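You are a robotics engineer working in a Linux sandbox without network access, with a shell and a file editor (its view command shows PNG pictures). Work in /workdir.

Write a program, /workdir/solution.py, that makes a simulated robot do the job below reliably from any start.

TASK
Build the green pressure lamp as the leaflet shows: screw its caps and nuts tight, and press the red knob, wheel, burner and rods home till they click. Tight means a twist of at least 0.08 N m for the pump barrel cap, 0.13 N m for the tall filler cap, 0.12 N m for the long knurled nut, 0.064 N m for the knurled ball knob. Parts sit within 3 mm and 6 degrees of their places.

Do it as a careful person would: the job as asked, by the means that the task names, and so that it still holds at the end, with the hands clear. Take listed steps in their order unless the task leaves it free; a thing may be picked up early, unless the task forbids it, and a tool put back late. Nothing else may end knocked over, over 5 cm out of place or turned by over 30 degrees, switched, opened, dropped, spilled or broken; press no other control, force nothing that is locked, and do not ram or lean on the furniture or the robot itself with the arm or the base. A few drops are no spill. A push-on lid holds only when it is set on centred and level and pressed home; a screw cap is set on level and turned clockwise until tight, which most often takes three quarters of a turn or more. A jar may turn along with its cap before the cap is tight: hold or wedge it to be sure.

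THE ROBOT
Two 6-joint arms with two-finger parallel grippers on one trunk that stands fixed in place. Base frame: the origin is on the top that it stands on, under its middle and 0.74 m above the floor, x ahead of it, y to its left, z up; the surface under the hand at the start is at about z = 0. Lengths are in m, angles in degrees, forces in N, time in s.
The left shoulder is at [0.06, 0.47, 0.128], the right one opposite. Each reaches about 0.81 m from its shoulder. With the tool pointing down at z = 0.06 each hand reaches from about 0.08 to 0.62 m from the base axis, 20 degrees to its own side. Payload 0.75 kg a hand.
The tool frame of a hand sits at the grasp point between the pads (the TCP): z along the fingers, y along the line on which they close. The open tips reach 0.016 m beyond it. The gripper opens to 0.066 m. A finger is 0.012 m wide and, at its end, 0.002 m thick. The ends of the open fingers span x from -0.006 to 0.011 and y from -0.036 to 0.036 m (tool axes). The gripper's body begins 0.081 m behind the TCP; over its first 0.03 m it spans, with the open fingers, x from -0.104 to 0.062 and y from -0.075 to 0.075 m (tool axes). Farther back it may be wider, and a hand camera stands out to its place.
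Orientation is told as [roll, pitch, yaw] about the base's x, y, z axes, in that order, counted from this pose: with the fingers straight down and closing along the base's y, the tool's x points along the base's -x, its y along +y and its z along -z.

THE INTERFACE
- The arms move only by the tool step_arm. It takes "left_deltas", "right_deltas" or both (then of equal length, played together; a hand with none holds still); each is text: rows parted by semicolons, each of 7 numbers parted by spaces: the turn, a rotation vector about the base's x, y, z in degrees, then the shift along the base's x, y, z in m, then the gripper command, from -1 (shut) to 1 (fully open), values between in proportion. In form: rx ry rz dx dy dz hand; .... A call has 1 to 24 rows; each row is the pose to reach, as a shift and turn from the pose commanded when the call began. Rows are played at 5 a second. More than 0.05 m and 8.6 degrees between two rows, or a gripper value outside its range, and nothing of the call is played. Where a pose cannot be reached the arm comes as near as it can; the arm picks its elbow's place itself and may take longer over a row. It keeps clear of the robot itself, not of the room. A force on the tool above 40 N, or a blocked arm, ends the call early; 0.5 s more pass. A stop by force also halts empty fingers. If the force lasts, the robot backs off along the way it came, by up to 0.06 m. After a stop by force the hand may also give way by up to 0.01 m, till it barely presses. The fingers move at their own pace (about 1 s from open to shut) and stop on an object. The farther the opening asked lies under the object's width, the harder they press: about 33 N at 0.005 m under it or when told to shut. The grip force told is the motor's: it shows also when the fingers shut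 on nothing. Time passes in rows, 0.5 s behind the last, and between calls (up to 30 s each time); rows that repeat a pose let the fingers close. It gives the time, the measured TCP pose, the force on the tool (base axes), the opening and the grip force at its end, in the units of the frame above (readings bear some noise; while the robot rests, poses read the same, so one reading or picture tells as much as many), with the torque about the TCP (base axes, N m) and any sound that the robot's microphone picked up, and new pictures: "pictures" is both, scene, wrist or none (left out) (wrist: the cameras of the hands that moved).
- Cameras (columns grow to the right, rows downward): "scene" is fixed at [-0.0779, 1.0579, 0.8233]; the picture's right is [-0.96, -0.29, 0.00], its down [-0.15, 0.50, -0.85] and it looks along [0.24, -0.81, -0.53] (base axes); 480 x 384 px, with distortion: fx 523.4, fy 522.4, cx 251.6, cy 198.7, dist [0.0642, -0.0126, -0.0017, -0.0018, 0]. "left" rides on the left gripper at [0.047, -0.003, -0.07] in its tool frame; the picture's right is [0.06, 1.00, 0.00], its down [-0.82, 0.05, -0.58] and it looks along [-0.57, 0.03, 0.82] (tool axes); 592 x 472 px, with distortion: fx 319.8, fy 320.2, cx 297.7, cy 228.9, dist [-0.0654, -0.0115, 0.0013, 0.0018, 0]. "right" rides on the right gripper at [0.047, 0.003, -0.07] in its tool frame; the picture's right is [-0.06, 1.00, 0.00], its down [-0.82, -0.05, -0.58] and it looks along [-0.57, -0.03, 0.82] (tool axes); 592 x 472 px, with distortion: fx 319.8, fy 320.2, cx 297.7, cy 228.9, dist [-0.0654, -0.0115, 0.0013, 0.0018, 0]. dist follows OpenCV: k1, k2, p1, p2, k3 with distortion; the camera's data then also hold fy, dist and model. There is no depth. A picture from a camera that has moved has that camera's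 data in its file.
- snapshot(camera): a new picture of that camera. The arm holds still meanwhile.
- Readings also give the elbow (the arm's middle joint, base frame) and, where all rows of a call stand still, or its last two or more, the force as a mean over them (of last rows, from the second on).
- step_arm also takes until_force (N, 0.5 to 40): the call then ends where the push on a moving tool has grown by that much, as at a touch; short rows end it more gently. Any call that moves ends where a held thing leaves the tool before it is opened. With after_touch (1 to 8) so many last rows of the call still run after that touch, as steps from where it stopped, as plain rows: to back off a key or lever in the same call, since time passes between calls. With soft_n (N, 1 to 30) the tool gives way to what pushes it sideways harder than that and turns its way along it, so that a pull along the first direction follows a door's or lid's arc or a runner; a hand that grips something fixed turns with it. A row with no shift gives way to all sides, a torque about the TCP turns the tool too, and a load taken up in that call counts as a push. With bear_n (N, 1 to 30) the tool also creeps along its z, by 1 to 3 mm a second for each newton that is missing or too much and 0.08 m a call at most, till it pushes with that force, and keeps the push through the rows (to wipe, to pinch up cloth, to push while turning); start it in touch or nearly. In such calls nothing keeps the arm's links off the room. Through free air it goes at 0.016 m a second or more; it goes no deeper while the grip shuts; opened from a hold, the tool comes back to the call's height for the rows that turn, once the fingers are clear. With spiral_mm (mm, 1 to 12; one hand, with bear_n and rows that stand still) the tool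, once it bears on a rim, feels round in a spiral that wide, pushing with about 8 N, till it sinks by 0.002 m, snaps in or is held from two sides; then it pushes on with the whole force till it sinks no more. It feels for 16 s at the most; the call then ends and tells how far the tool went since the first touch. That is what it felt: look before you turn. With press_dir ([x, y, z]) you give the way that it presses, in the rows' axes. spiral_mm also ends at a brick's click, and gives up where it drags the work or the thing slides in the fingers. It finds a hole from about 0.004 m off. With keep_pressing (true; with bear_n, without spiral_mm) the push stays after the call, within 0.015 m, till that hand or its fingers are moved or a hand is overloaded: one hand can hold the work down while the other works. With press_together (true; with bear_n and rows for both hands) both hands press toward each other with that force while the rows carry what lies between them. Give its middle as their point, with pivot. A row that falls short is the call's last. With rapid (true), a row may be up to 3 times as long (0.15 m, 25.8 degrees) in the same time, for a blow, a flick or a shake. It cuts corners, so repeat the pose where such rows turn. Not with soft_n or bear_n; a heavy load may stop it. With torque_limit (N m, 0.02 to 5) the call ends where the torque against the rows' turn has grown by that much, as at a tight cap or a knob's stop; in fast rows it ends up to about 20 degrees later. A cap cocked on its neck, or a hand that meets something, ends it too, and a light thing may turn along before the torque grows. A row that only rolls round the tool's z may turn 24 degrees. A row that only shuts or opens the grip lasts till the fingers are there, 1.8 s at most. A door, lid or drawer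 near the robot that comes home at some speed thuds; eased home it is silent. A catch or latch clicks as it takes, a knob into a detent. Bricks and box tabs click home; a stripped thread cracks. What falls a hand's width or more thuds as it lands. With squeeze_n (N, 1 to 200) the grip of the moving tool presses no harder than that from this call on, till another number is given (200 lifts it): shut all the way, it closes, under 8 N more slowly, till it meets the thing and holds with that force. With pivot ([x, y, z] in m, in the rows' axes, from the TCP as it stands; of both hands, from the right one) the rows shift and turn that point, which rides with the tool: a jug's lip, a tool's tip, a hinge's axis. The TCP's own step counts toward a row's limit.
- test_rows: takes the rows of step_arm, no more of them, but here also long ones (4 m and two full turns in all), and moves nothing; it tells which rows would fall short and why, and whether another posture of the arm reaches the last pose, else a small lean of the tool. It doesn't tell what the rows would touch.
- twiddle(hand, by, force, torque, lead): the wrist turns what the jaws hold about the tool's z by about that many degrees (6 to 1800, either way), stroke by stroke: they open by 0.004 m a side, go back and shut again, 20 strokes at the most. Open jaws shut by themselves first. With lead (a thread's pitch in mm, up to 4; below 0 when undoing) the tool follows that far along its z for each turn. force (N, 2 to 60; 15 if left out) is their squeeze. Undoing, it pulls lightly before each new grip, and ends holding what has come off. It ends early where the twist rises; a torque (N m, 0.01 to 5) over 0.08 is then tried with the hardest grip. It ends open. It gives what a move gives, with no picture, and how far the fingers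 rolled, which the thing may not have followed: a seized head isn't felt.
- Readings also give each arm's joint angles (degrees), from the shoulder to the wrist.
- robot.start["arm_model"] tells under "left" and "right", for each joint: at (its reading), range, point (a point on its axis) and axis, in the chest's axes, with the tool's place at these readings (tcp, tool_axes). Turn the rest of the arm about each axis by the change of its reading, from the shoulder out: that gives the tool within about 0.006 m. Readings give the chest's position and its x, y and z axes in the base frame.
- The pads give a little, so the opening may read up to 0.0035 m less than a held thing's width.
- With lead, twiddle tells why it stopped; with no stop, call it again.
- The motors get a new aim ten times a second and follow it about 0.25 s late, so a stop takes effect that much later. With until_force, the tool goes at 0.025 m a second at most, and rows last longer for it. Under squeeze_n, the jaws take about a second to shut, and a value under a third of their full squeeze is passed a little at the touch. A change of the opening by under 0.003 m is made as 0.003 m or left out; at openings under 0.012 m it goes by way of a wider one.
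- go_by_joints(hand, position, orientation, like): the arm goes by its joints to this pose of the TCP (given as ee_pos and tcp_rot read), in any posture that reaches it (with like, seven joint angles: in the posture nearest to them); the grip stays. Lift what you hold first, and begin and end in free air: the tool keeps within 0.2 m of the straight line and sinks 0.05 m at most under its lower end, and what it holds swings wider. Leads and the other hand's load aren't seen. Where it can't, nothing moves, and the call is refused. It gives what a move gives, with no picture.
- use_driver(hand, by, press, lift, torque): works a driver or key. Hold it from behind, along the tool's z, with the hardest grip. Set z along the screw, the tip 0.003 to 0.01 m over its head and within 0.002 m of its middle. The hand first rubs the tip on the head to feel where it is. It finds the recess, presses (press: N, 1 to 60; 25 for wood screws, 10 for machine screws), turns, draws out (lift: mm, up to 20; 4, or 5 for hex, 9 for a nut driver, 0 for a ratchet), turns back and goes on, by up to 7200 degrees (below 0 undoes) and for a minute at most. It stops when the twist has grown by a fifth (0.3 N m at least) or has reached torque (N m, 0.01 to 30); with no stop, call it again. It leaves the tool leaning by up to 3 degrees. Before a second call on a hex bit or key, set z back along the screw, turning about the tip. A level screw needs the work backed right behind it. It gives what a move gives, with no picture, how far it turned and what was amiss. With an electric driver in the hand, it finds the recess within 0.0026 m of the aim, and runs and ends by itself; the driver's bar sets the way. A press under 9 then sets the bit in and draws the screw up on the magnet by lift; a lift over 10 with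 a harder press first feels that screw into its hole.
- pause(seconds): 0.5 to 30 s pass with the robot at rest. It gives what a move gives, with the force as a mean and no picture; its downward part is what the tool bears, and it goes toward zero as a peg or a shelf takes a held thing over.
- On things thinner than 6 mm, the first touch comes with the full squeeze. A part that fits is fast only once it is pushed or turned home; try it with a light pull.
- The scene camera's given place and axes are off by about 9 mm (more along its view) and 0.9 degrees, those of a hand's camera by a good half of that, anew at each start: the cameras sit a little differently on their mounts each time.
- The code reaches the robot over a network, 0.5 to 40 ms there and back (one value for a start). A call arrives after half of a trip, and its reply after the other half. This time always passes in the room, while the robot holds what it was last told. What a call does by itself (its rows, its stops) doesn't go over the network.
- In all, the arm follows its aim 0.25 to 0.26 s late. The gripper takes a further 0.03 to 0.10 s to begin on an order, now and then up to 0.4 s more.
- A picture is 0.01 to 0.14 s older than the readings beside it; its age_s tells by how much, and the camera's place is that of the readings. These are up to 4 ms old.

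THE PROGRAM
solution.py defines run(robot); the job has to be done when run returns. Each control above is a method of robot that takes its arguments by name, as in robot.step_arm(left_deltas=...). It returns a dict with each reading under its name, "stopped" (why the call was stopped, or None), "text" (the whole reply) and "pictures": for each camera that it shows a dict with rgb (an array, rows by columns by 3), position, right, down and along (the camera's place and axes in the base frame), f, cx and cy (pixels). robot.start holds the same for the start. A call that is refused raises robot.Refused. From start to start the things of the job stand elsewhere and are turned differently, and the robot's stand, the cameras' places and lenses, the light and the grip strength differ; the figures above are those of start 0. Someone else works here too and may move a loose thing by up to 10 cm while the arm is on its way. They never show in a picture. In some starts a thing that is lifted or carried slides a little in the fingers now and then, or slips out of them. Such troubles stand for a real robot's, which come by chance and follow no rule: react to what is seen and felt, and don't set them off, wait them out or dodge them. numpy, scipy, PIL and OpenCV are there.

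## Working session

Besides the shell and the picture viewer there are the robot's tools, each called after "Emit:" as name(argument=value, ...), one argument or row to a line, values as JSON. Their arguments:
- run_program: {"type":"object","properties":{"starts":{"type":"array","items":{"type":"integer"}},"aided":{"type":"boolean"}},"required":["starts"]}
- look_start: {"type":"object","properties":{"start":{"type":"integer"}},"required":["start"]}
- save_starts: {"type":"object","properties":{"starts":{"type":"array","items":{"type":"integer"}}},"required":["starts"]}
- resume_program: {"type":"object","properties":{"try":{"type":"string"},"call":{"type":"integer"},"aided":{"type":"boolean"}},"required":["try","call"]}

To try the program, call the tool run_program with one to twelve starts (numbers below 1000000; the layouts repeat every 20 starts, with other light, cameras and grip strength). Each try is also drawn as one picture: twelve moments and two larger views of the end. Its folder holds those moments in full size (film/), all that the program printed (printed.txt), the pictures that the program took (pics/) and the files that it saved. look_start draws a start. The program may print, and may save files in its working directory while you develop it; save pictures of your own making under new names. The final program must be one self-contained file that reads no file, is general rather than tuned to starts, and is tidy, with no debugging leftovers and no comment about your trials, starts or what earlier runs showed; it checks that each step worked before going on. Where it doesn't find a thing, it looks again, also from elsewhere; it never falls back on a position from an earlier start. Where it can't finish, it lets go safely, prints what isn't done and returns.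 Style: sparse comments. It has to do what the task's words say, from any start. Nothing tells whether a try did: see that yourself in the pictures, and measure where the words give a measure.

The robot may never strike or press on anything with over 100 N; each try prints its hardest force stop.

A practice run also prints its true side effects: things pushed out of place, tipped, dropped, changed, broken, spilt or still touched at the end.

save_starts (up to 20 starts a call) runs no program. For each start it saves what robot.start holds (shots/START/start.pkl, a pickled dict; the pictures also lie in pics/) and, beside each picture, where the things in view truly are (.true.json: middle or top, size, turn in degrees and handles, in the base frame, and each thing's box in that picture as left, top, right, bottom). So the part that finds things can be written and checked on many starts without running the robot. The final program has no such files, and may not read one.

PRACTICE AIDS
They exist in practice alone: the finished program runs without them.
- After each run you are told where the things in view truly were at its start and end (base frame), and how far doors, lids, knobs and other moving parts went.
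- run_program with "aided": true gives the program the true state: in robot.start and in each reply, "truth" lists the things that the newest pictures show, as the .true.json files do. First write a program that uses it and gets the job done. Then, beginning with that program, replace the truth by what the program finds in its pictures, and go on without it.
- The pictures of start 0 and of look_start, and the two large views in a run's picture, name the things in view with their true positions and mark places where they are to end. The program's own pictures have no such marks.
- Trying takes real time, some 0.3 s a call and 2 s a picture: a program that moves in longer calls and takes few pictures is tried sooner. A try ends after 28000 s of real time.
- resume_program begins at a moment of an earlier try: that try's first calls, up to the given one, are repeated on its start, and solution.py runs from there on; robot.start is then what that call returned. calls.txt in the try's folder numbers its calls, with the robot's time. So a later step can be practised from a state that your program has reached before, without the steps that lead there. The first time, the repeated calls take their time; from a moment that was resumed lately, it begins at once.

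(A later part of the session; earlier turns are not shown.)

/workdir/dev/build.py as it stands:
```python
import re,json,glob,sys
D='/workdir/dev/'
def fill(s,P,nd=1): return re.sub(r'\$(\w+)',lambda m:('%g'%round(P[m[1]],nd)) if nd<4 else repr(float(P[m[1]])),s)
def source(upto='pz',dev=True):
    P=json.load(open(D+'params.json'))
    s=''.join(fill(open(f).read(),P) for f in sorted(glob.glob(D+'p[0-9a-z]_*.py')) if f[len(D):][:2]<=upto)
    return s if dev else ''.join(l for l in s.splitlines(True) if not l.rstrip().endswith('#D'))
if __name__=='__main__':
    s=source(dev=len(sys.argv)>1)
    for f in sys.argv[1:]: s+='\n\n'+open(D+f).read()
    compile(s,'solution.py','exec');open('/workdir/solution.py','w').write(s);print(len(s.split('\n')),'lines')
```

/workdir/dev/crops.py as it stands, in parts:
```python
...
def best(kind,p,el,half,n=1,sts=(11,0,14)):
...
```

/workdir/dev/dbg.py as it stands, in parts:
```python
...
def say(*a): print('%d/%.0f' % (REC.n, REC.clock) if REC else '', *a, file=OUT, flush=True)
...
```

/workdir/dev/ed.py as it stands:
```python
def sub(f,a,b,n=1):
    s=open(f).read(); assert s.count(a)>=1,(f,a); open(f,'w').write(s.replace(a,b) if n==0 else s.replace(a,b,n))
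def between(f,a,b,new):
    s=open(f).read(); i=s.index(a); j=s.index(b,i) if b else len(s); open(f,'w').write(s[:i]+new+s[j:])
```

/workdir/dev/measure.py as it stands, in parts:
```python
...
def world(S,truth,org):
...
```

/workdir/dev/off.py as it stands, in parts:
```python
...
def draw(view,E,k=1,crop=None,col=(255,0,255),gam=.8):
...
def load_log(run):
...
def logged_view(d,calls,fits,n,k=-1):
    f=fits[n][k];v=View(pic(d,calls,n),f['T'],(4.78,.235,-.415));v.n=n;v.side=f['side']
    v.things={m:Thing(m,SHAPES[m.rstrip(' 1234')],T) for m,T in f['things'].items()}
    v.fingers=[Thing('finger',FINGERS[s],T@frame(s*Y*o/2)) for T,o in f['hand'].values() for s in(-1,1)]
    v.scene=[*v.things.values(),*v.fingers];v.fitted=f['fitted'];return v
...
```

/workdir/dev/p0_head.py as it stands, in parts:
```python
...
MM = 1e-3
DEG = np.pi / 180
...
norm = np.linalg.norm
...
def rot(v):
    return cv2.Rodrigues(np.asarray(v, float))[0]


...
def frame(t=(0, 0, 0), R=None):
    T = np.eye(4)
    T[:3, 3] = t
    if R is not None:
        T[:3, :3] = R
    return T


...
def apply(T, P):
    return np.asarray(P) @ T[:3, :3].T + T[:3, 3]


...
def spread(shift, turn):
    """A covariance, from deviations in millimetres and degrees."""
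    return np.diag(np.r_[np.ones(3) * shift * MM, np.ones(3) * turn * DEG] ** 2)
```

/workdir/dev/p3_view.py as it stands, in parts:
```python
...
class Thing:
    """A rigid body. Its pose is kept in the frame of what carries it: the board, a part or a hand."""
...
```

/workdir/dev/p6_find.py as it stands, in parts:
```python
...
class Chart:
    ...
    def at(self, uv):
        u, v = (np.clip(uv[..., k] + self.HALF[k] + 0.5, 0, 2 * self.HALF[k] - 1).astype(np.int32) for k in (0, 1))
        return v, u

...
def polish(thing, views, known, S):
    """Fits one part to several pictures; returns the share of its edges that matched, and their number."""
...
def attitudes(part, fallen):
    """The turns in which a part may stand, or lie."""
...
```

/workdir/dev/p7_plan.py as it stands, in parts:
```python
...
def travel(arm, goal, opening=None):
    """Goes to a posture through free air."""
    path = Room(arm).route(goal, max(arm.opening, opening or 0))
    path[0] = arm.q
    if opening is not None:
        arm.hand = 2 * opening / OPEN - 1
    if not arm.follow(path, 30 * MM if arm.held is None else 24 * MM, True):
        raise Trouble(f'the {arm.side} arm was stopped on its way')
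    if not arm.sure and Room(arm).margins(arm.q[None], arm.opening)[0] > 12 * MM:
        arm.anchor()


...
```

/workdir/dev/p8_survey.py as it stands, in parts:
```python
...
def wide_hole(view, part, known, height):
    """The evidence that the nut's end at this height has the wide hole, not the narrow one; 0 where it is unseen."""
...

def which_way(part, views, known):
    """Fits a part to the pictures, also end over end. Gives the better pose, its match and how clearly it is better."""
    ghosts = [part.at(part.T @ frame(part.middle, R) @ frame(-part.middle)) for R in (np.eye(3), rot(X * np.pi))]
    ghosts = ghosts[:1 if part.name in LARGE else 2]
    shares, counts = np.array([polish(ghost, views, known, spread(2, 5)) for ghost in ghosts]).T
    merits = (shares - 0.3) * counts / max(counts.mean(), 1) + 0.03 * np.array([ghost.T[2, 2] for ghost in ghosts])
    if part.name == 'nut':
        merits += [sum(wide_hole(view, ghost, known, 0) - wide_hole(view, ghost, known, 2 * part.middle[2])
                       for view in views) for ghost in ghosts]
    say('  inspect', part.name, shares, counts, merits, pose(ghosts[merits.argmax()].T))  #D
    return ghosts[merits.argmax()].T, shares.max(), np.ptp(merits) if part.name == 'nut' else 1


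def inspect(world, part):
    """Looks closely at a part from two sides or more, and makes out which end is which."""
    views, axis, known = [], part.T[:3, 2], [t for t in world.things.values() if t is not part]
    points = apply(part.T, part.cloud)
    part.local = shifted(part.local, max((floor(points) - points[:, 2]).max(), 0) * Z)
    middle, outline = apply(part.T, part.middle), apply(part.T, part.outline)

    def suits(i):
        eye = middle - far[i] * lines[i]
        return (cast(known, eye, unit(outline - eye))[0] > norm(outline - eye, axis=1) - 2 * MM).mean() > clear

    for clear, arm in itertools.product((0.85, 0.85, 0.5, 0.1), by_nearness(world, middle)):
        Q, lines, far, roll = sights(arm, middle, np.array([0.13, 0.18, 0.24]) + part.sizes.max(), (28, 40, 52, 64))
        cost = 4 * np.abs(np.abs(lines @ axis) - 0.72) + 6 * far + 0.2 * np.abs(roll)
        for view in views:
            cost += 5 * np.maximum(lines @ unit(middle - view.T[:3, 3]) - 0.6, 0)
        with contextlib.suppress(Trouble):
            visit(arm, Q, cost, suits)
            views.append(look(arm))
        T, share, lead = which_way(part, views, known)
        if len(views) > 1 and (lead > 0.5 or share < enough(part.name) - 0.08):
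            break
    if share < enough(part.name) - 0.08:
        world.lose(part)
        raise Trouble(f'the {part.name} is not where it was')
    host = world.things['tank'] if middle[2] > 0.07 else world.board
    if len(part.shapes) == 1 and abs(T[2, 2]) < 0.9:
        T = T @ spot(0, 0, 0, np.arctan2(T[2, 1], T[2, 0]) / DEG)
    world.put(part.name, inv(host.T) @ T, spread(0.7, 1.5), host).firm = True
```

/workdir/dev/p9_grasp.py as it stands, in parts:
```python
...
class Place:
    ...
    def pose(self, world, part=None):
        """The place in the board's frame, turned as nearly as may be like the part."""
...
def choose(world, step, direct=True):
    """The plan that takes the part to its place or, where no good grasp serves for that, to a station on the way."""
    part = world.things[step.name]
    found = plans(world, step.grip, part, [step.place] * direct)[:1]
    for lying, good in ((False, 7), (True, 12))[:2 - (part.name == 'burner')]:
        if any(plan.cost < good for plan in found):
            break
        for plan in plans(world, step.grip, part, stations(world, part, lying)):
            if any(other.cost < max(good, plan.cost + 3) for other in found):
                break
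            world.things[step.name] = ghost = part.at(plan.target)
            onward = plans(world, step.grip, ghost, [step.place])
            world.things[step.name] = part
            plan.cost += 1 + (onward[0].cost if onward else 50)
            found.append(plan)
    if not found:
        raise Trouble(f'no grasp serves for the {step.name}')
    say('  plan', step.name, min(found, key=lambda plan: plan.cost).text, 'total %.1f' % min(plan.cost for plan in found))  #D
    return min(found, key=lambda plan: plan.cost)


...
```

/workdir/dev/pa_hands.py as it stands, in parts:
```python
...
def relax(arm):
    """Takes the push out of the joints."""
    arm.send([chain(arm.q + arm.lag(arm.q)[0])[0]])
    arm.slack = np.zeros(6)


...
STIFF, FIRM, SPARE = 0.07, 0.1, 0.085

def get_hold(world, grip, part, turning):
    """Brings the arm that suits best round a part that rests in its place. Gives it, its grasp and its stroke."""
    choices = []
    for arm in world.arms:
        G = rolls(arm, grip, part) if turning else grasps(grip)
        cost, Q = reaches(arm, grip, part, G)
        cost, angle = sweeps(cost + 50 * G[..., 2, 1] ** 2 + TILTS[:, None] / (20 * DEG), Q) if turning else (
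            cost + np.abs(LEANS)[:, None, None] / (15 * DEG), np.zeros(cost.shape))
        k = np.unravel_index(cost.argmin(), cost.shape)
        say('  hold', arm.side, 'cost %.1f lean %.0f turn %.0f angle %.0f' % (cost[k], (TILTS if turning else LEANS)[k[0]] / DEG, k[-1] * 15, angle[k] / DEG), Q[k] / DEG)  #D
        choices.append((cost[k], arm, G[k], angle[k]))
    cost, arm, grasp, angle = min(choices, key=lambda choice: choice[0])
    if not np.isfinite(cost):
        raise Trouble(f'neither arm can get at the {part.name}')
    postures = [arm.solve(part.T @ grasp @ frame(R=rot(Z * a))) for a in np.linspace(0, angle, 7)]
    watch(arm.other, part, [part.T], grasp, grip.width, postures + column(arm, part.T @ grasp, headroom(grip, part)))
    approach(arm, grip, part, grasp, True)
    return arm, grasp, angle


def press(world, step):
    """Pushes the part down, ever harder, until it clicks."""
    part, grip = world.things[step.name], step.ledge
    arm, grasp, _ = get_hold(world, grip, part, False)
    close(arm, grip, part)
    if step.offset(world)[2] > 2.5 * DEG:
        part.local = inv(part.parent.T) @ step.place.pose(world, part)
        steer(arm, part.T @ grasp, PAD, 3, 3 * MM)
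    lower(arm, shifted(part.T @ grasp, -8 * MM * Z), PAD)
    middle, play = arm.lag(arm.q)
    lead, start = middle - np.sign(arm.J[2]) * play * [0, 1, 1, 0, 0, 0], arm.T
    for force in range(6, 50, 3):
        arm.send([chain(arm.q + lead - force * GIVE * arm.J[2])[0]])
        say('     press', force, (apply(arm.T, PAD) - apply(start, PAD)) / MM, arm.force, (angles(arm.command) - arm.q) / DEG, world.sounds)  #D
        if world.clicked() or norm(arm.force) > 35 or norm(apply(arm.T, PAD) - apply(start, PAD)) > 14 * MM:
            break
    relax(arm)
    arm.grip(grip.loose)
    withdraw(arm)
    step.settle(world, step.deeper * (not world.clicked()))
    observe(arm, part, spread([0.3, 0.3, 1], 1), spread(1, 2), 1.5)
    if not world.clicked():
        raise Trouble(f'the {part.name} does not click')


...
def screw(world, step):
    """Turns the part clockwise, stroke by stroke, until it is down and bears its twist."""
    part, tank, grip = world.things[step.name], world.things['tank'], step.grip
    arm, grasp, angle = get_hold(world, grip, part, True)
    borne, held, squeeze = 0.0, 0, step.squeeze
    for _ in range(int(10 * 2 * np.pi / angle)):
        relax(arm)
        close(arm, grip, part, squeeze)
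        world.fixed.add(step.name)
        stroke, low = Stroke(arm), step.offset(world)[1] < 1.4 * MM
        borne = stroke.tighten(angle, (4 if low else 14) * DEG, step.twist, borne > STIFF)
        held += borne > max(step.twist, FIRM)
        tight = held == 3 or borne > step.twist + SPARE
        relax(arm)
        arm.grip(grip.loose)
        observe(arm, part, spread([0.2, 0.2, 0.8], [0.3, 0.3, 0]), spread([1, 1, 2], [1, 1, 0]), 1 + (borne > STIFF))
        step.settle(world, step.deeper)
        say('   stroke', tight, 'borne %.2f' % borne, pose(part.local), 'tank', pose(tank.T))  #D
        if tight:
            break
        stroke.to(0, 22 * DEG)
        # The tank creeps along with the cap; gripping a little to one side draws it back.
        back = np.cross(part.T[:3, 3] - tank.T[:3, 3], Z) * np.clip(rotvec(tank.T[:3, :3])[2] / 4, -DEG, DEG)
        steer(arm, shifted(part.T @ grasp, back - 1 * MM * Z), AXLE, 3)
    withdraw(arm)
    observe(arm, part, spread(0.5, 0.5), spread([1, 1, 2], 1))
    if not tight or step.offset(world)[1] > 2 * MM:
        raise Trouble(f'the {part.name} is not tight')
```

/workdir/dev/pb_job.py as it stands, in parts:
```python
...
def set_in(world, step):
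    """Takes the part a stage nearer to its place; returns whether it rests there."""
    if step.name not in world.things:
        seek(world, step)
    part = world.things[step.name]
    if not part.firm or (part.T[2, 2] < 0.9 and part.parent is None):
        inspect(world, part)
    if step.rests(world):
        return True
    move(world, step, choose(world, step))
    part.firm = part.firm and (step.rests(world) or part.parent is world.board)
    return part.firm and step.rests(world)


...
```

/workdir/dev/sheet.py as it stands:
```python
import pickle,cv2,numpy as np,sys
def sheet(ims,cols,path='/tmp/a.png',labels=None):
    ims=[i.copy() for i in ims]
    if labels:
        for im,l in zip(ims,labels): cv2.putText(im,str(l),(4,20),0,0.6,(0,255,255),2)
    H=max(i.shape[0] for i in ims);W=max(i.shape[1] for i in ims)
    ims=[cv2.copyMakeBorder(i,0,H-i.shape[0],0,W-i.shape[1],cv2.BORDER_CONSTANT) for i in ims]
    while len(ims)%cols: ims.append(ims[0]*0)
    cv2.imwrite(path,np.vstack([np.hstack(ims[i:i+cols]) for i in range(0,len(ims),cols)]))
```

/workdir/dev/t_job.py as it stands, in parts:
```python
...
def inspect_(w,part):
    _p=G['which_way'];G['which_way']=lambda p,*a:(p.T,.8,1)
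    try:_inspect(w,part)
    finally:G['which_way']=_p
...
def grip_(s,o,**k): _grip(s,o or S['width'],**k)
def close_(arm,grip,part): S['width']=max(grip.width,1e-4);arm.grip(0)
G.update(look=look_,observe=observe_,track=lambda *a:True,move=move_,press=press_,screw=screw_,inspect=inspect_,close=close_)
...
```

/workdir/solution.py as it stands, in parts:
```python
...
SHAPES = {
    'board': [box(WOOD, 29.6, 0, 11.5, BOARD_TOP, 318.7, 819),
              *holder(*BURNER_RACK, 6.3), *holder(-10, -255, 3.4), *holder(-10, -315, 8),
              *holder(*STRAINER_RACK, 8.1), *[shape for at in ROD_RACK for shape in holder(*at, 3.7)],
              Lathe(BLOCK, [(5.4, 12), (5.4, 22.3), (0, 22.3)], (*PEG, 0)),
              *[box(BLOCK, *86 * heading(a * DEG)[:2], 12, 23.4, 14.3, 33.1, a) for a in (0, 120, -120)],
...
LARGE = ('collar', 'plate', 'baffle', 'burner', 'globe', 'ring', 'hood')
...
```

```bash
cd /workdir/dev; R=015 /tmp/seg 41 ball | grep "fit.*'ball'" | head -12 | cut -c1-80;  cat > /tmp/v.py <<'E'
from off import *
ims=[];lab=[]
for run,ns in (('015_start49',None),('015_start41',None),('015_start53',None)):
    d,calls,fits=load_log(run)
    got=[]
    for n in sorted(fits):
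        f=fits[n][-1]
        if 'ball' not in f['things']:
            continue
    T=[fits[n][-1]['things']['ball'] for n in sorted(fits) if 'ball' in fits[n][-1]['things']]
    c=T[0][:3,3]+Z*.011
    for n in sorted(fits):
        f=fits[n][-1]
        if 'ball' in f['things'] and norm(f['things']['ball'][:3,3]-T[0][:3,3])>.05: break
        v=c-f['T'][:3,3];far=norm(v)
        if v@f['T'][:3,2]/far>.8: got.append((far,n))
    got=sorted(got)[:6];print(run,got)
    for far,n in got:
        v=logged_view(d,calls,fits,n);k=max(2,int(round(far/.03)))
        k=min(k,8)
        ims.append(draw(v,None,k,(c,110)));lab.append(f'{run[-2:]} {n} {far:.2f}')
sheet(ims,6,labels=lab)
E
OMP_NUM_THREADS=1 PYTHONPATH=$PYTHONPATH:. python /tmp/v.py
```

```text
1710/1686   fit r1710 ['ball'] 0.45 [98] cam 0.1 
1710/1686   fit r1710 ['ball'] 0.48 [98] cam 0.1 
1710/1686   fit r1710 ['ball'] 0.52 [98] cam 0.0 ball 0.7
1712/1687   fit r1712 ['ball'] 0.50 [106] cam 0.1 
1712/1687   fit r1712 ['ball'] 0.52 [106] cam 0.0 
1712/1687   fit r1712 ['ball'] 0.57 [106] cam 0.0 ball 0.6
1724/1697   fit l1723r1724 ['ball'] 0.53 [21, 87] cam 0.0 ball 1.0
1724/1697   fit l1723r1724 ['ball'] 0.54 [22, 86] cam 0.1 ball 0.9
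1724/1697   fit l1723r1724 ['ball'] 0.54 [22, 86] cam 0.1 ball 0.9
1727/1702   fit l1726r1727 ['ball'] 0.56 [48, 85] cam 0.0 
1727/1702   fit l1726r1727 ['ball'] 0.56 [48, 85] cam 0.0 
1727/1702   fit l1726r1727 ['ball'] 0.56 [48, 85] cam 0.0 
015_start49 [(np.float64(0.11375985690915577), 1823), (np.float64(0.12520025247057234), 1835), (np.float64(0.1277598818835529), 1821), (np.float64(0.15258350478088162), 771), (np.float64(0.1746880145657953), 779), (np.float64(0.18298285584988794), 791)]
015_start41 [(np.float64(0.10091474740002165), 1712), (np.float64(0.11251925723308832), 1724), (np.float64(0.11348468031169395), 1710), (np.float64(0.20695611166595204), 385), (np.float64(0.20718055931945933), 791), (np.float64(0.21061197536642665), 380)]
015_start53 [(np.float64(0.09925770238499758), 768), (np.float64(0.10772336673641676), 1698), (np.float64(0.11920350634332777), 1711), (np.float64(0.12301215956377881), 1696), (np.float64(0.1244985123551742), 789), (np.float64(0.1293462363673237), 775)]
```

View /tmp/a.png

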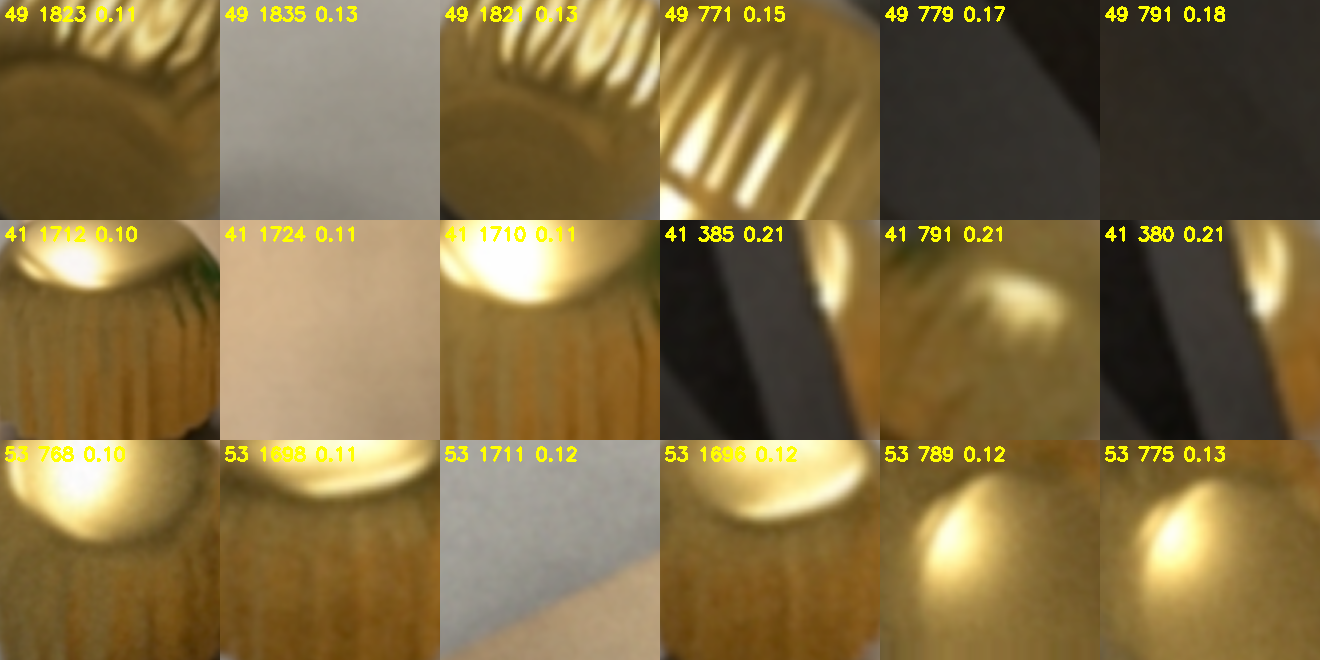

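```bash
cd /workdir/dev; sed -i 's/k=max(2,int(round(far\/.03)))/k=max(2,int(round(far\/.06)))/; s/got=sorted(got)\[:6\];print(run,got)/got=sorted(got)[:(18 if "49" in run else 6)]/' /tmp/v.py; OMP_NUM_THREADS=1 PYTHONPATH=$PYTHONPATH:. python /tmp/v.py
```

```text
(no output)
```

View /tmp/a.png

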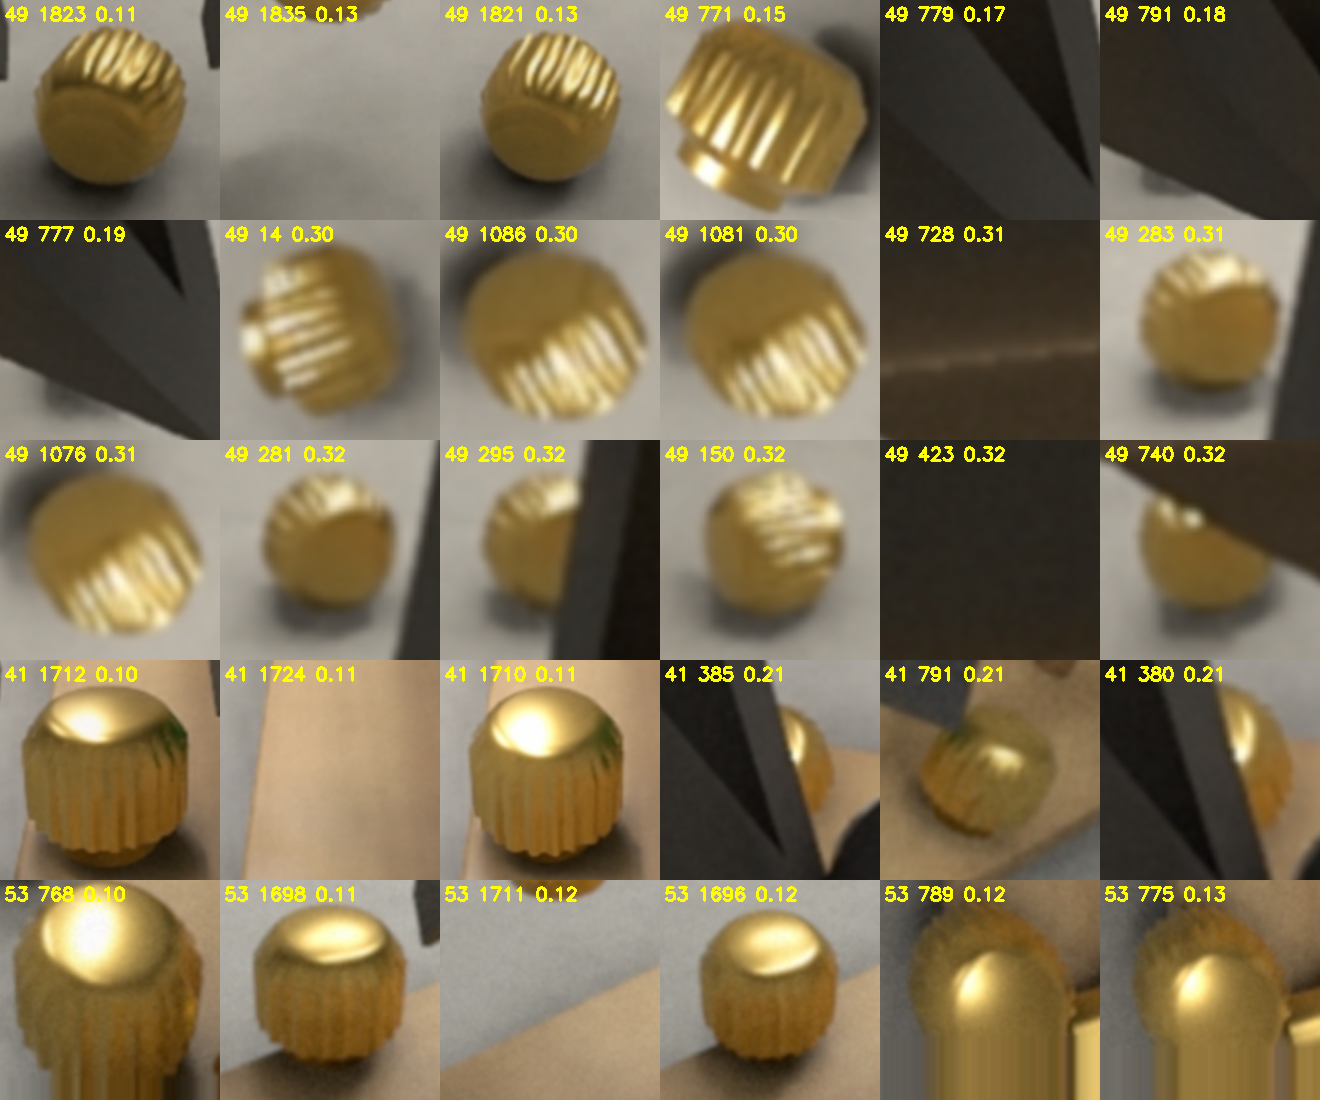

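```bash
cd /workdir/dev; sed -n 1,75p p1_shapes.py; cat > /tmp/v.py <<'E'
from off import *
part=Thing('ball',SHAPES['ball'])
for run,sets in (('015_start49',[(1821,771),(1821,14),(1823,283),(1821,1086),(1821,771,14)]),('015_start41',[(1710,791),(1712,1710)]),('015_start53',[(1696,768),(1696,789)])):
    d,calls,fits=load_log(run)
    T0=[fits[n][-1]['things']['ball'] for n in sorted(fits) if 'ball' in fits[n][-1]['things']][0]
    c=apply(T0,part.middle)
    for ns in sets:
        V=[logged_view(d,calls,fits,n) for n in ns]
        for v in V: v.hands=v.fingers
        known=[t for t in V[0].things.values() if t.name!='ball']
        t0=time.time()
        G=[part.at(frame(c-R@part.middle,R)) for R in attitudes(part,True)]
        r=np.array([polish(g,V,known,spread(2,5)) for g in G])
        o=np.argsort(-r[:,0])[:5]
        print(run[-2:],ns,'%.1fs'%(time.time()-t0),'up %.2f/%d down %.2f/%d |'%(*r[0],*r[1]),' '.join('%.2f/%d (%.0f,%.0f)'%(*r[i],np.arctan2(*G[i].T[1::-1,2])/DEG,np.arcsin(G[i].T[2,2])/DEG) for i in o))
E
OMP_NUM_THREADS=1 PYTHONPATH=$PYTHONPATH:. python /tmp/v.py
```

```text
# ---------------------------------------------------------------- shapes (given in millimetres)

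GREY, WOOD, BLOCK, GREEN, BRASS, DARK, RED, STEEL, WHITE, GLASS, HOLE, FINGER, MATT, BODY, ANY = range(15)


class Lathe:
    """A surface of revolution. A third number in a (radius, height) pair sets the stuff from there on."""

    def __init__(self, stuff, profile, at=(0, 0, 0), axis=Z, holes=()):
        self.stuff = np.array([(stuff := p[2] if len(p) > 2 else stuff) for p in profile])
        self.r, self.z = np.array([p[:2] for p in profile], float).T * MM
        self.T = frame(np.array(at) * MM, swing(Z, unit(np.array(axis, float))))
        self.holes = np.array(holes, float).reshape(-1, 3) * MM
        self.dr, self.dz = np.diff(self.r), np.diff(self.z)
        bend = np.abs(wrap(np.diff(np.arctan2(self.dz, self.dr))))
        sharp = np.r_[True, (bend > 40 * DEG) | (np.diff(self.stuff[:-1]) != 0), True]
        self.rims = np.flatnonzero(sharp & (self.r > 0.5 * MM))
        self.folds = np.flatnonzero(~sharp)
        self.middle = apply(self.T, Z * (self.z.min() + self.z.max()) / 2)
        self.size = np.hypot(self.r.max(), np.ptp(self.z) / 2)

    def points(self, tags):
        k, a = tags.T
        r, z = (np.interp(k, np.arange(len(v)), v) for v in (self.r, self.z))
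        return apply(self.T, np.c_[r * np.cos(a), r * np.sin(a), z])

    def cloud(self, pitch):
        rings = [k + j / n for k, length in enumerate(np.hypot(self.dr, self.dz))
                 for n in [int(length / pitch + 0.999)] for j in range(n)] + [len(self.dr)]
        counts = 1 + (6.3 * np.interp(rings, np.arange(len(self.r)), self.r) / pitch + 0.5).astype(int)
        return self.points(np.array([(k, 2 * np.pi * j / n) for k, n in zip(rings, counts) for j in range(n)]))

    def edges(self, eye, pitch):
        """Tags and tangents of points on the rims and on the outline as seen from eye."""
        eye = apply(inv(self.T), eye)
        far, toward = np.hypot(eye[0], eye[1]) + 1e-9, np.arctan2(eye[1], eye[0])
        flat = np.abs(self.dz) < 1e-9
        graze = (self.r[:-1] * self.dz + (eye[2] - self.z[:-1]) * self.dr) / (far * np.where(flat, 1e-12, self.dz))
        graze = np.arccos(np.clip(graze, -1, 1))
        tags, ways = [np.zeros((0, 2))], [np.zeros((0, 3))]
        for k in (*self.rims, *self.folds):
            a = np.linspace(-np.pi, np.pi, max(10, int(6.3 * self.r[k] / pitch)), endpoint=False)
            if k in self.folds:
                facing = [(np.abs(a) < graze[j]) == (self.dz[j] > -1e-9) for j in (k - 1, k)]
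                a = a[facing[0] != facing[1]]
            a = a + toward
            tags.append(np.c_[np.full(len(a), k), a])
            ways.append(np.c_[-np.sin(a), np.cos(a), 0 * a])
        for k in np.flatnonzero((graze > 0) & (graze < np.pi)):
            n = int(np.hypot(self.dr[k], self.dz[k]) / pitch + 0.6)
            for a in (toward - graze[k], toward + graze[k]):
                tags.append(np.c_[k + (np.arange(n) + 0.5) / max(n, 1), np.full(n, a)])
                ways.append(np.tile(unit(self.dr[k] * heading(a) + self.dz[k] * Z), (n, 1)))
        return np.vstack(tags), np.vstack(ways) @ self.T[:3, :3].T

    def hit(self, eye, rays):
        o, d = apply(inv(self.T), eye), rays @ self.T[:3, :3]
        flat = np.abs(self.dz) < 1e-9
        slope = self.dr / np.where(flat, 1, self.dz)
        r0, dz = self.r[:-1] + slope * (o[2] - self.z[:-1]), d[:, 2:]
        across, ahead = 1 - dz ** 2, d[:, :2] @ o[:2, None]
        a, b = across - (slope * dz) ** 2, ahead - r0 * slope * dz
        with np.errstate(all='ignore'):
            root = np.sqrt(b * b - a * (o[:2] @ o[:2] - r0 ** 2))
            t = np.where(flat, (self.z[:-1] - o[2]) / dz, np.stack([(-b - root) / a, (-b + root) / a]))
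            r = np.sqrt(o[:2] @ o[:2] + 2 * t * ahead + t * t * across)
            s = np.where(flat, (r - self.r[:-1]) / self.dr, (o[2] + t * dz - self.z[:-1]) / self.dz)
            t = np.where((s >= 0) & (s <= 1) & (t > 0), t, np.inf)
            for x, y, radius in self.holes:
                t[np.hypot(o[0] + t * d[:, :1] - x, o[1] + t * d[:, 1:2] - y) < radius] = np.inf
        t = t.min(0)
        return t.min(1), self.stuff[t.argmin(1)]


49 (1821, 771) 0.7s up 0.48/198 down 0.49/241 | 0.58/198 (-36,0) 0.55/200 (-33,4) 0.50/205 (-40,2) 0.49/241 (-149,-84) 0.48/198 (77,86)
49 (1821, 14) 0.7s up 0.54/153 down 0.51/195 | 0.62/158 (-37,-0) 0.59/161 (-33,5) 0.54/153 (75,85) 0.51/195 (7,-88) 0.48/158 (-45,3)
49 (1823, 283) 0.7s up 0.55/174 down 0.50/208 | 0.63/164 (-35,5) 0.62/162 (-39,4) 0.56/164 (-45,2) 0.55/174 (48,83) 0.50/208 (-129,-86)
49 (1821, 1086) 0.7s up 0.59/160 down 0.55/192 | 0.63/159 (-37,-0) 0.61/158 (-33,5) 0.59/160 (69,85) 0.56/159 (-43,5) 0.55/192 (-103,-83)
49 (1821, 771, 14) 1.0s up 0.49/246 down 0.49/303 | 0.59/247 (-36,0) 0.57/250 (-34,1) 0.50/256 (-40,2) 0.49/303 (-151,-84) 0.49/246 (76,86)
41 (1710, 791) 0.7s up 0.59/188 down 0.46/228 | 0.59/188 (-5,88) 0.46/198 (-81,0) 0.46/228 (109,-85) 0.45/220 (115,-2) 0.45/199 (-96,5)
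41 (1712, 1710) 0.8s up 0.66/265 down 0.43/313 | 0.66/265 (108,87) 0.45/253 (-116,5) 0.44/305 (167,-4) 0.44/255 (-97,4) 0.44/252 (-112,5)
53 (1696, 768) 0.8s up 0.54/228 down 0.47/290 | 0.54/228 (-171,88) 0.47/290 (80,-86) 0.41/234 (-26,0) 0.41/236 (-15,3) 0.41/230 (-37,-2)
53 (1696, 789) 0.8s up 0.57/185 down 0.47/238 | 0.57/185 (-165,87) 0.47/238 (-75,-86) 0.42/217 (-32,-1) 0.42/216 (-37,-0) 0.41/172 (19,6)
```

```bash
cd /workdir/runs; for p in plunger "pump cap" knob strainer wheel "filler cap" collar plate baffle generator nut burner "rod 1" "rod 2" "rod 3" "rod 4" globe ring hood ball; do echo -n "$p: "; for d in 015_start*; do s=${d#015_start}; R=015 /tmp/seg $s "$p" | awk '/  plan /{match($0,/(left|right) to [a-z]+/); a=substr($0,RSTART,1) (substr($0,RSTART,RLENGTH) ~ /tank/ ? "":"s"); match($0,/cost [0-9.]+/); printf "%s%s,", a, substr($0,RSTART+5,RLENGTH-5)} /TROUBLE/{printf "!"}' | cut -c1-30 | tr -d '\n'; echo -n " "; done; echo; done
```

```text
plunger: r1.7, r1.7, r1.7, r1.7, r1.5, r1.6, r1.6, r1.6, r1.6, r1.6, r1.7, r1.5, 
pump cap: r1.4, r1.4, r1.3, r1.4, r1.3, r1.3, r1.3, r1.3, r1.4, r1.4, r1.4, r1.2, 
knob: r1.1, r1.1,r0.7, r1.0,!r1.4, r1.0, r0.9, r1.0, r1.0, r1.1, r1.1, r1.0, r1.3, r1.1,r0.9, 
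strainer: r3.0, r3.2, r3.2, r2.9, r3.1, r2.9, r3.1, r3.1, r3.1, r3.0, r3.3, r2.8, 
wheel: r1.7, r1.3, r1.3, r1.6, r1.1, r1.5, r1.3, r1.5, r1.6, r1.5, r1.5,!r1.7, r1.2, 
filler cap: r1.9, r2.2, r2.2, r1.7, r1.6, r1.8, r2.3, r2.3, r1.8, r1.7, r2.1, r1.6, 
collar: l2.1, l2.2, l2.2, l1.8, r1.9, l2.2, l2.1, l1.9, l2.0, l2.0, l2.2, r1.9, 
plate: l1.7, l1.9, l1.9, l1.6, l2.5, l1.9, l1.8, l1.8,!!!!!! l1.7, l1.7, l2.0, l2.7, 
baffle: l4.6, l4.4, l4.1, l3.7, l6.2, l4.4, l4.2,  l3.9, l4.2, l4.6, l6.6, 
generator: r1.4, r1.4, r1.4, r1.4, r1.0, r1.3, r1.4,  r1.4, r1.4, r1.5, r1.0, 
nut: rs1.9,r3.7, r3.7, r8.1, rs1.3,r4.0, r4.4, r3.2, r5.2,  ls3.1,l4.6, rs1.3,r4.6, r4.5, r3.2, 
burner: r3.8, r1.9, rs2.8,r2.1, r2.4, rs3.8,r1.4, rs2.2,r1.9, rs2.6,r2.0,  rs2.5,r1.9, rs4.0,r1.7, r6.3, r4.1, 
rod 1: l5.6, l1.9,r3.1, l1.9,r3.1, l1.7,r3.8, l2.4,r2.4, l5.6,!!!!! l6.1,!!!!!  l2.5,r3.1,! l5.3, l2.0,r3.7, l2.4,r2.5, 
rod 2: l1.9,r3.6, l1.9,r3.1, l2.2,r3.1, l2.9,!!r2.8, l4.3,r2.2,    l3.2, l6.5,!l1.7,!!!!! l2.9,r3.8, l4.8,!l2.5,r2.9, 
rod 3: l2.3, l2.5, l2.5, l2.4, l3.4,    l2.4,  l3.0, l3.1, 
rod 4: l1.9, l1.9, l1.9, l1.8, l2.4,    l1.9,  l2.2, l2.4, 
globe: r4.1,r2.3, r4.9, r4.6, r4.1,!! r3.2,    r4.2,  r6.5,r2.8, r3.3, 
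ring: l5.1, l5.1, l4.9,!l5.2,  ls1.2,ls3.7,!!!!    l5.0,  l5.6, l6.4, 
hood: r2.5,!!!!!! r2.6, r2.7,      r2.5,!r2.9,r1.4,  r2.7, r2.0, 
ball:  r3.3, r2.6,!r3.7,!r3.3,      r2.2,!rs1.2,r2.4,!rs1.0,r2.5,!  r2.4, r1.9, 
```

```bash
cd /workdir/dev; cat > /tmp/e.py <<'E'
from ed import *
sub('p9_grasp.py',"((False, 7), (True, 12))[:2 - (part.name == 'burner')]","((False, 3.5 if part.name.startswith('rod') else 7), (True, 12))[:2 - (part.name == 'burner')]")
sub('p9_grasp.py',"max(good, plan.cost + 3)","max(good, np.hypot(plan.cost, 3))")
sub('p9_grasp.py',"plan.cost += 1 + (onward[0].cost if onward else 50)","plan.cost = norm([plan.cost, 2, onward[0].cost if onward else 50])")
between('p8_survey.py',"def which_way","def inspect",'''def which_way(part, views, known):
    """Fits a part to the pictures, also end over end, and the ball every way round.
    Gives the best pose, its match and whether it is clearly the best."""
    R, middle = part.T[:3, :3], apply(part.T, part.middle)
    turns = attitudes(part, True) if part.name == 'ball' else [R, R @ rot(X * np.pi)][:2 - (part.name in LARGE)]
    ghosts = [part.at(frame(middle - R @ part.middle, R)) for R in turns]
    shares, counts = np.array([polish(ghost, views, known, spread(2, 5)) for ghost in ghosts]).T
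    axes = np.array([ghost.T[:3, 2] for ghost in ghosts])
    merits = (shares - 0.3) * counts / max(counts.mean(), 1) + 0.03 * axes[:, 2]
    if part.name == 'nut':
        merits += [sum(wide_hole(view, ghost, known, 0) - wide_hole(view, ghost, known, 2 * part.middle[2])
                       for view in views) for ghost in ghosts]
    k = merits.argmax()
    lead = merits[k] - merits[axes @ axes[k] < 0.7].max(initial=-9)
    say('  inspect', part.name, shares[:2], counts[:2], merits[:2], 'best %.2f lead %.2f' % (shares[k], lead), pose(ghosts[k].T))  #D
    return ghosts[k].T, shares.max(), lead >= {'nut': 0.5, 'ball': 0.06}.get(part.name, 0)


''')
sub('p8_survey.py',"T, share, lead = which_way(part, views, known)","T, share, certain = which_way(part, views, known)")
sub('p8_survey.py',"(lead > 0.5 or share","(certain or share")
sub('pb_job.py',"if not part.firm or (part.T[2, 2] < 0.9 and part.parent is None):","if not part.firm or (part.parent is None and (part.T[2, 2] < 0.9 or part.name == 'ball')):")
sub('pa_hands.py',"    for _ in range(int(10 * 2 * np.pi / angle)):\n        relax(arm)","    for turns in np.arange(0, 10, angle / (2 * np.pi)):\n        relax(arm)")
sub('pa_hands.py',"""        tight = held == 3 or borne > step.twist + SPARE
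""","""        tight = held == 3 or borne > step.twist + SPARE
        if (borne > STIFF or turns > 7.5) and borne < FIRM:
            squeeze = min(1.2 * squeeze, HARD)
""")
sub('t_job.py',"def close_(arm,grip,part):","def close_(arm,grip,part,sq=200):")
sub('t_job.py',"(p.T,.8,1)","(p.T,.8,True)")
E
PYTHONPATH=. python /tmp/e.py; (OMP_NUM_THREADS=1 python t_job.py 1 7 -v > /tmp/j1.txt 2>&1 &) ; OMP_NUM_THREADS=1 python t_job.py 0 14 -v > /tmp/j0.txt 2>&1; sleep 10; grep -h "START\|TROUBLE\|Error" /tmp/j0.txt /tmp/j1.txt; grep -h -A12 "^ball\|^nut\|^filler\|^pump" /tmp/j0.txt /tmp/j1.txt | grep "hold" | grep -v "cost inf" | cut -c1-120
```

```text
START 0 72s nut[r2.3 r3.9] rod 1[l1.4 r2.8]
TROUBLE the right arm has no room where it is to go 
START 14 65s baffle[l6.4] burner[r6.6] rod 1[l2.1 r1.8] rod 2[l2.1 r1.7] ring[l6.5]
START 1 73s nut[r1.3 r3.1] rod 1[l1.5 r2.6] rod 2[l1.5 r2.6]
START 7 69s nut[r1.7 r4.0] rod 1[l2.0 r1.9] rod 2[l2.0 r1.8]
  hold left cost 11.1 lean 16 turn 180 angle 45 [-65.87  44.99  45.55   0.    73.46   0.  ]
  hold right cost 2.0 lean 0 turn 210 angle 180 [ 56.83  22.08  83.45   0.    74.47 -29.97]
  hold left cost 3.6 lean 30 turn 0 angle 0 [-64.05  32.91  64.63  -6.79  53.11  13.56]
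  hold right cost 0.6 lean 0 turn 30 angle 0 [ 56.49  20.56  79.96  -0.    79.48 101.44]
  hold left cost 2.2 lean 0 turn 240 angle 180 [-60.46  32.35  65.41   0.    82.24 -59.95]
  hold right cost 4.7 lean 4 turn 255 angle 150 [ 63.39  41.33  49.71  -0.    84.97 -74.95]
  hold left cost 5.2 lean 8 turn 285 angle 180 [ -65.91   34.41   52.51   -0.01   85.09 -104.95]
  hold right cost 2.4 lean 0 turn 225 angle 180 [ 63.16  28.07  62.81   0.    89.12 -44.96]
  hold left cost 4.4 lean 40 turn 285 angle 0 [-59.88  13.9   77.62 -12.61  50.16  19.85]
  hold right cost 3.3 lean 30 turn 60 angle 0 [60.5   8.55 81.15 -0.29 60.3   0.57]
  hold left cost 11.5 lean 36 turn 195 angle 30 [-63.42  16.47  62.17  -0.01  65.37 -14.98]
  hold right cost 8.4 lean 24 turn 210 angle 60 [ 60.43  14.1   61.36  -0.01  80.54 -29.97]
  hold right cost 1.9 lean 0 turn 210 angle 180 [ 47.93  20.38  86.12   0.    73.5  -29.97]
  hold left cost 5.7 lean 40 turn 120 angle 0 [-64.47  42.39  51.76   3.33  45.96  -5.17]
  hold right cost 0.4 lean 0 turn 135 angle 0 [47.58 18.86 82.58 -0.   78.57 93.32]
  hold left cost 5.9 lean 8 turn 285 angle 180 [ -58.58   42.63   47.63   -0.01   81.74 -104.95]
  hold right cost 3.2 lean 4 turn 210 angle 180 [ 56.22  36.44  58.42  -0.    81.15 -29.97]
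  hold left cost 9.8 lean 24 turn 210 angle 60 [-63.57  37.38  50.35  -0.01  68.27 -29.97]
  hold right cost 1.9 lean 0 turn 240 angle 180 [ 55.06  24.1   69.24   0.    86.66 -59.95]
  hold left cost 6.0 lean 50 turn 300 angle 0 [-61.86  22.07  70.28   2.33  37.69  -3.04]
  hold right cost 2.9 lean 20 turn 45 angle 0 [53.65 12.78 72.51 -3.05 74.94  8.92]
  hold right cost 7.5 lean 20 turn 210 angle 60 [ 52.47  14.35  59.93  -0.01  85.73 -29.97]
  hold left cost 13.9 lean 20 turn 180 angle 45 [-61.74  47.86  41.06  -0.    71.08  -0.  ]
  hold right cost 1.9 lean 0 turn 225 angle 180 [ 51.9   27.81  74.17   0.    78.02 -44.96]
  hold left cost 4.2 lean 30 turn 345 angle 0 [-62.07  38.    55.74   1.25  56.28  -2.49]
  hold right cost 0.7 lean 0 turn 345 angle 0 [ 51.58  26.49  70.55  -0.    82.96 111.58]
  hold left cost 2.9 lean 4 turn 285 angle 180 [ -55.78   35.06   60.84   -0.     80.11 -104.95]
  hold right cost 7.3 lean 12 turn 225 angle 60 [ 58.97  40.03  52.81  -0.01  75.16 -44.96]
  hold left cost 7.0 lean 16 turn 210 angle 60 [-61.34  32.75  56.49  -0.01  74.76 -29.97]
  hold right cost 3.1 lean 4 turn 210 angle 180 [ 58.21  30.53  58.82  -0.    86.66 -29.97]
  hold left cost 4.8 lean 40 turn 300 angle 0 [-58.75  18.22  71.28  -1.04  50.51   1.62]
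  hold right cost 3.6 lean 30 turn 60 angle 0 [54.69 14.05 73.51  2.99 62.58 -5.98]
  hold left cost 12.2 lean 40 turn 195 angle 30 [-59.02  19.05  60.03  -0.01  60.92 -14.98]
  hold right cost 9.8 lean 28 turn 210 angle 60 [ 55.75  16.92  58.47  -0.02  76.61 -29.97]
  hold right cost 1.7 lean 0 turn 225 angle 180 [ 53.07  14.59  94.9    0.    70.52 -44.95]
  hold left cost 5.0 lean 40 turn 0 angle 0 [-65.8   37.27  60.96  -8.75  42.47  13.54]
  hold right cost 0.4 lean 0 turn 30 angle 0 [52.68 12.82 91.49 -0.   75.69 97.67]
  hold left cost 3.9 lean 4 turn 285 angle 180 [ -63.01   39.69   52.66   -0.     83.65 -104.95]
  hold right cost 2.3 lean 0 turn 285 angle 180 [  60.89   33.48   63.47    0.     83.05 -104.95]
  hold left cost 8.6 lean 20 turn 210 angle 60 [-67.9   35.42  52.74  -0.01  71.84 -29.97]
  hold right cost 1.8 lean 0 turn 240 angle 180 [ 60.29  18.45  77.99   0.    83.56 -59.94]
  hold left cost 5.6 lean 50 turn 285 angle 0 [-62.22  17.95  76.58 -16.24  37.3   21.34]
  hold right cost 2.4 lean 20 turn 60 angle 0 [56.87  6.74 80.76  1.12 72.53 -3.28]
  hold left cost 14.0 lean 40 turn 195 angle 30 [-65.54  24.55  51.4   -0.01  64.05 -14.98]
  hold right cost 6.1 lean 12 turn 225 angle 90 [ 57.39  14.75  57.75  -0.01  95.5  -44.95]
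```

```bash
cd /workdir/dev; grep -B5 -A4 TROUBLE /tmp/j0.txt | cut -c1-200; cat > /tmp/e.py <<'E'
from ed import *
sub('pa_hands.py','''def get_hold(world, grip, part, turning):
    """Brings the arm that suits best round a part that rests in its place. Gives it, its grasp and its stroke."""
    choices = []
''','''def get_hold(world, step):
    """Brings the arm that suits best round a part that rests in its place. Gives it, its grasp and its stroke."""
    part, grip, turning, choices = world.things[step.name], step.ledge or step.grip, step.twist > 0, []
    wobble = 150 if step.squeeze == HARD else 50
''')
sub('pa_hands.py',"cost + 50 * G","cost + wobble * G")
sub('pa_hands.py',"get_hold(world, grip, part, False)","get_hold(world, step)");sub('pa_hands.py',"get_hold(world, grip, part, True)","get_hold(world, step)")
E
PYTHONPATH=. python /tmp/e.py
```

```text
  plan rod 3 left to tank (42.0 42.0 114.0|0.0 0.0 0.0) cost 2.7 = 1.1 + 1.6 lean 40 turn 240>300 [-55.  25.  68.  -4.  48.   7.] total 2.7
  watch 58 best 2.16 own 0.24 far 0.26
  hold left cost 4.5 lean 40 turn 240 angle 0 [-55.06  24.84  63.55  -3.75  51.76   5.84]
  hold right cost 4.4 lean -40 turn 225 angle 0 [ 38.45  25.52  63.07  37.45  76.52 108.97]
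  watch 61 best 2.62 own 0.14 far 0.16
TROUBLE the right arm has no room where it is to go 
rod 4
  plan rod 4 left to tank (-42.0 42.0 114.0|0.0 0.0 0.0) cost 2.1 = 0.7 + 1.4 lean 30 turn 225>285 [-60.  23.  68.  -8.  61.  17.] total 2.1
  watch 63 best 2.18 own 0.37 far 0.20
  hold left cost 3.6 lean 30 turn 225 angle 0 [-60.61  22.64  63.14  -7.58  65.14  15.24]
```

```bash
cd /workdir/dev; cat > /tmp/e.py <<'E'
from ed import *
sub('p7_plan.py','''    """Goes to a posture through free air."""
''','''    """Goes to a posture through free air."""
    if opening is not None and opening < arm.opening - 5 * MM:
        arm.grip(opening)
''')
E
PYTHONPATH=. python /tmp/e.py; cd /workdir/runs; grep -h "TROUBLE" 015_start*/out.txt | cut -d' ' -f3- | cut -c1-60 | sort | uniq -c | sort -rn; grep -l "slipped out" 01[2-5]_start*/out.txt | while read f; do echo "== $f"; grep -n "slipped out" $f | cut -c1-70|head -3; done
```

```text
      7 no grasp serves for the rod 1 
      5 no grasp serves for the plate 
      4 the hood is nowhere to be seen 
      4 the ball does not go on 
      4 no grasp serves for the ring 
      3 the left arm was stopped 
      3 no grasp serves for the rod 2 
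      2 the rod 2 is not where it was 
      2 the rod 2 does not click 
      2 the rod 1 is not where it was 
      2 the rod 1 does not click 
      2 the fingers do not get round the ball 
      2 the ball is not where it was 
      1 the wheel is not where it was 
      1 the right arm was stopped on its way 
      1 the right arm cannot reach that far 
      1 the plate is not where it was 
      1 the knob is not where it was 
      1 the hood is not where it was 
      1 the globe is nowhere to be seen 
      1 the globe has slipped out 
== 015_start43/out.txt
2837:1646/1711 TROUBLE the globe has slipped out 
```

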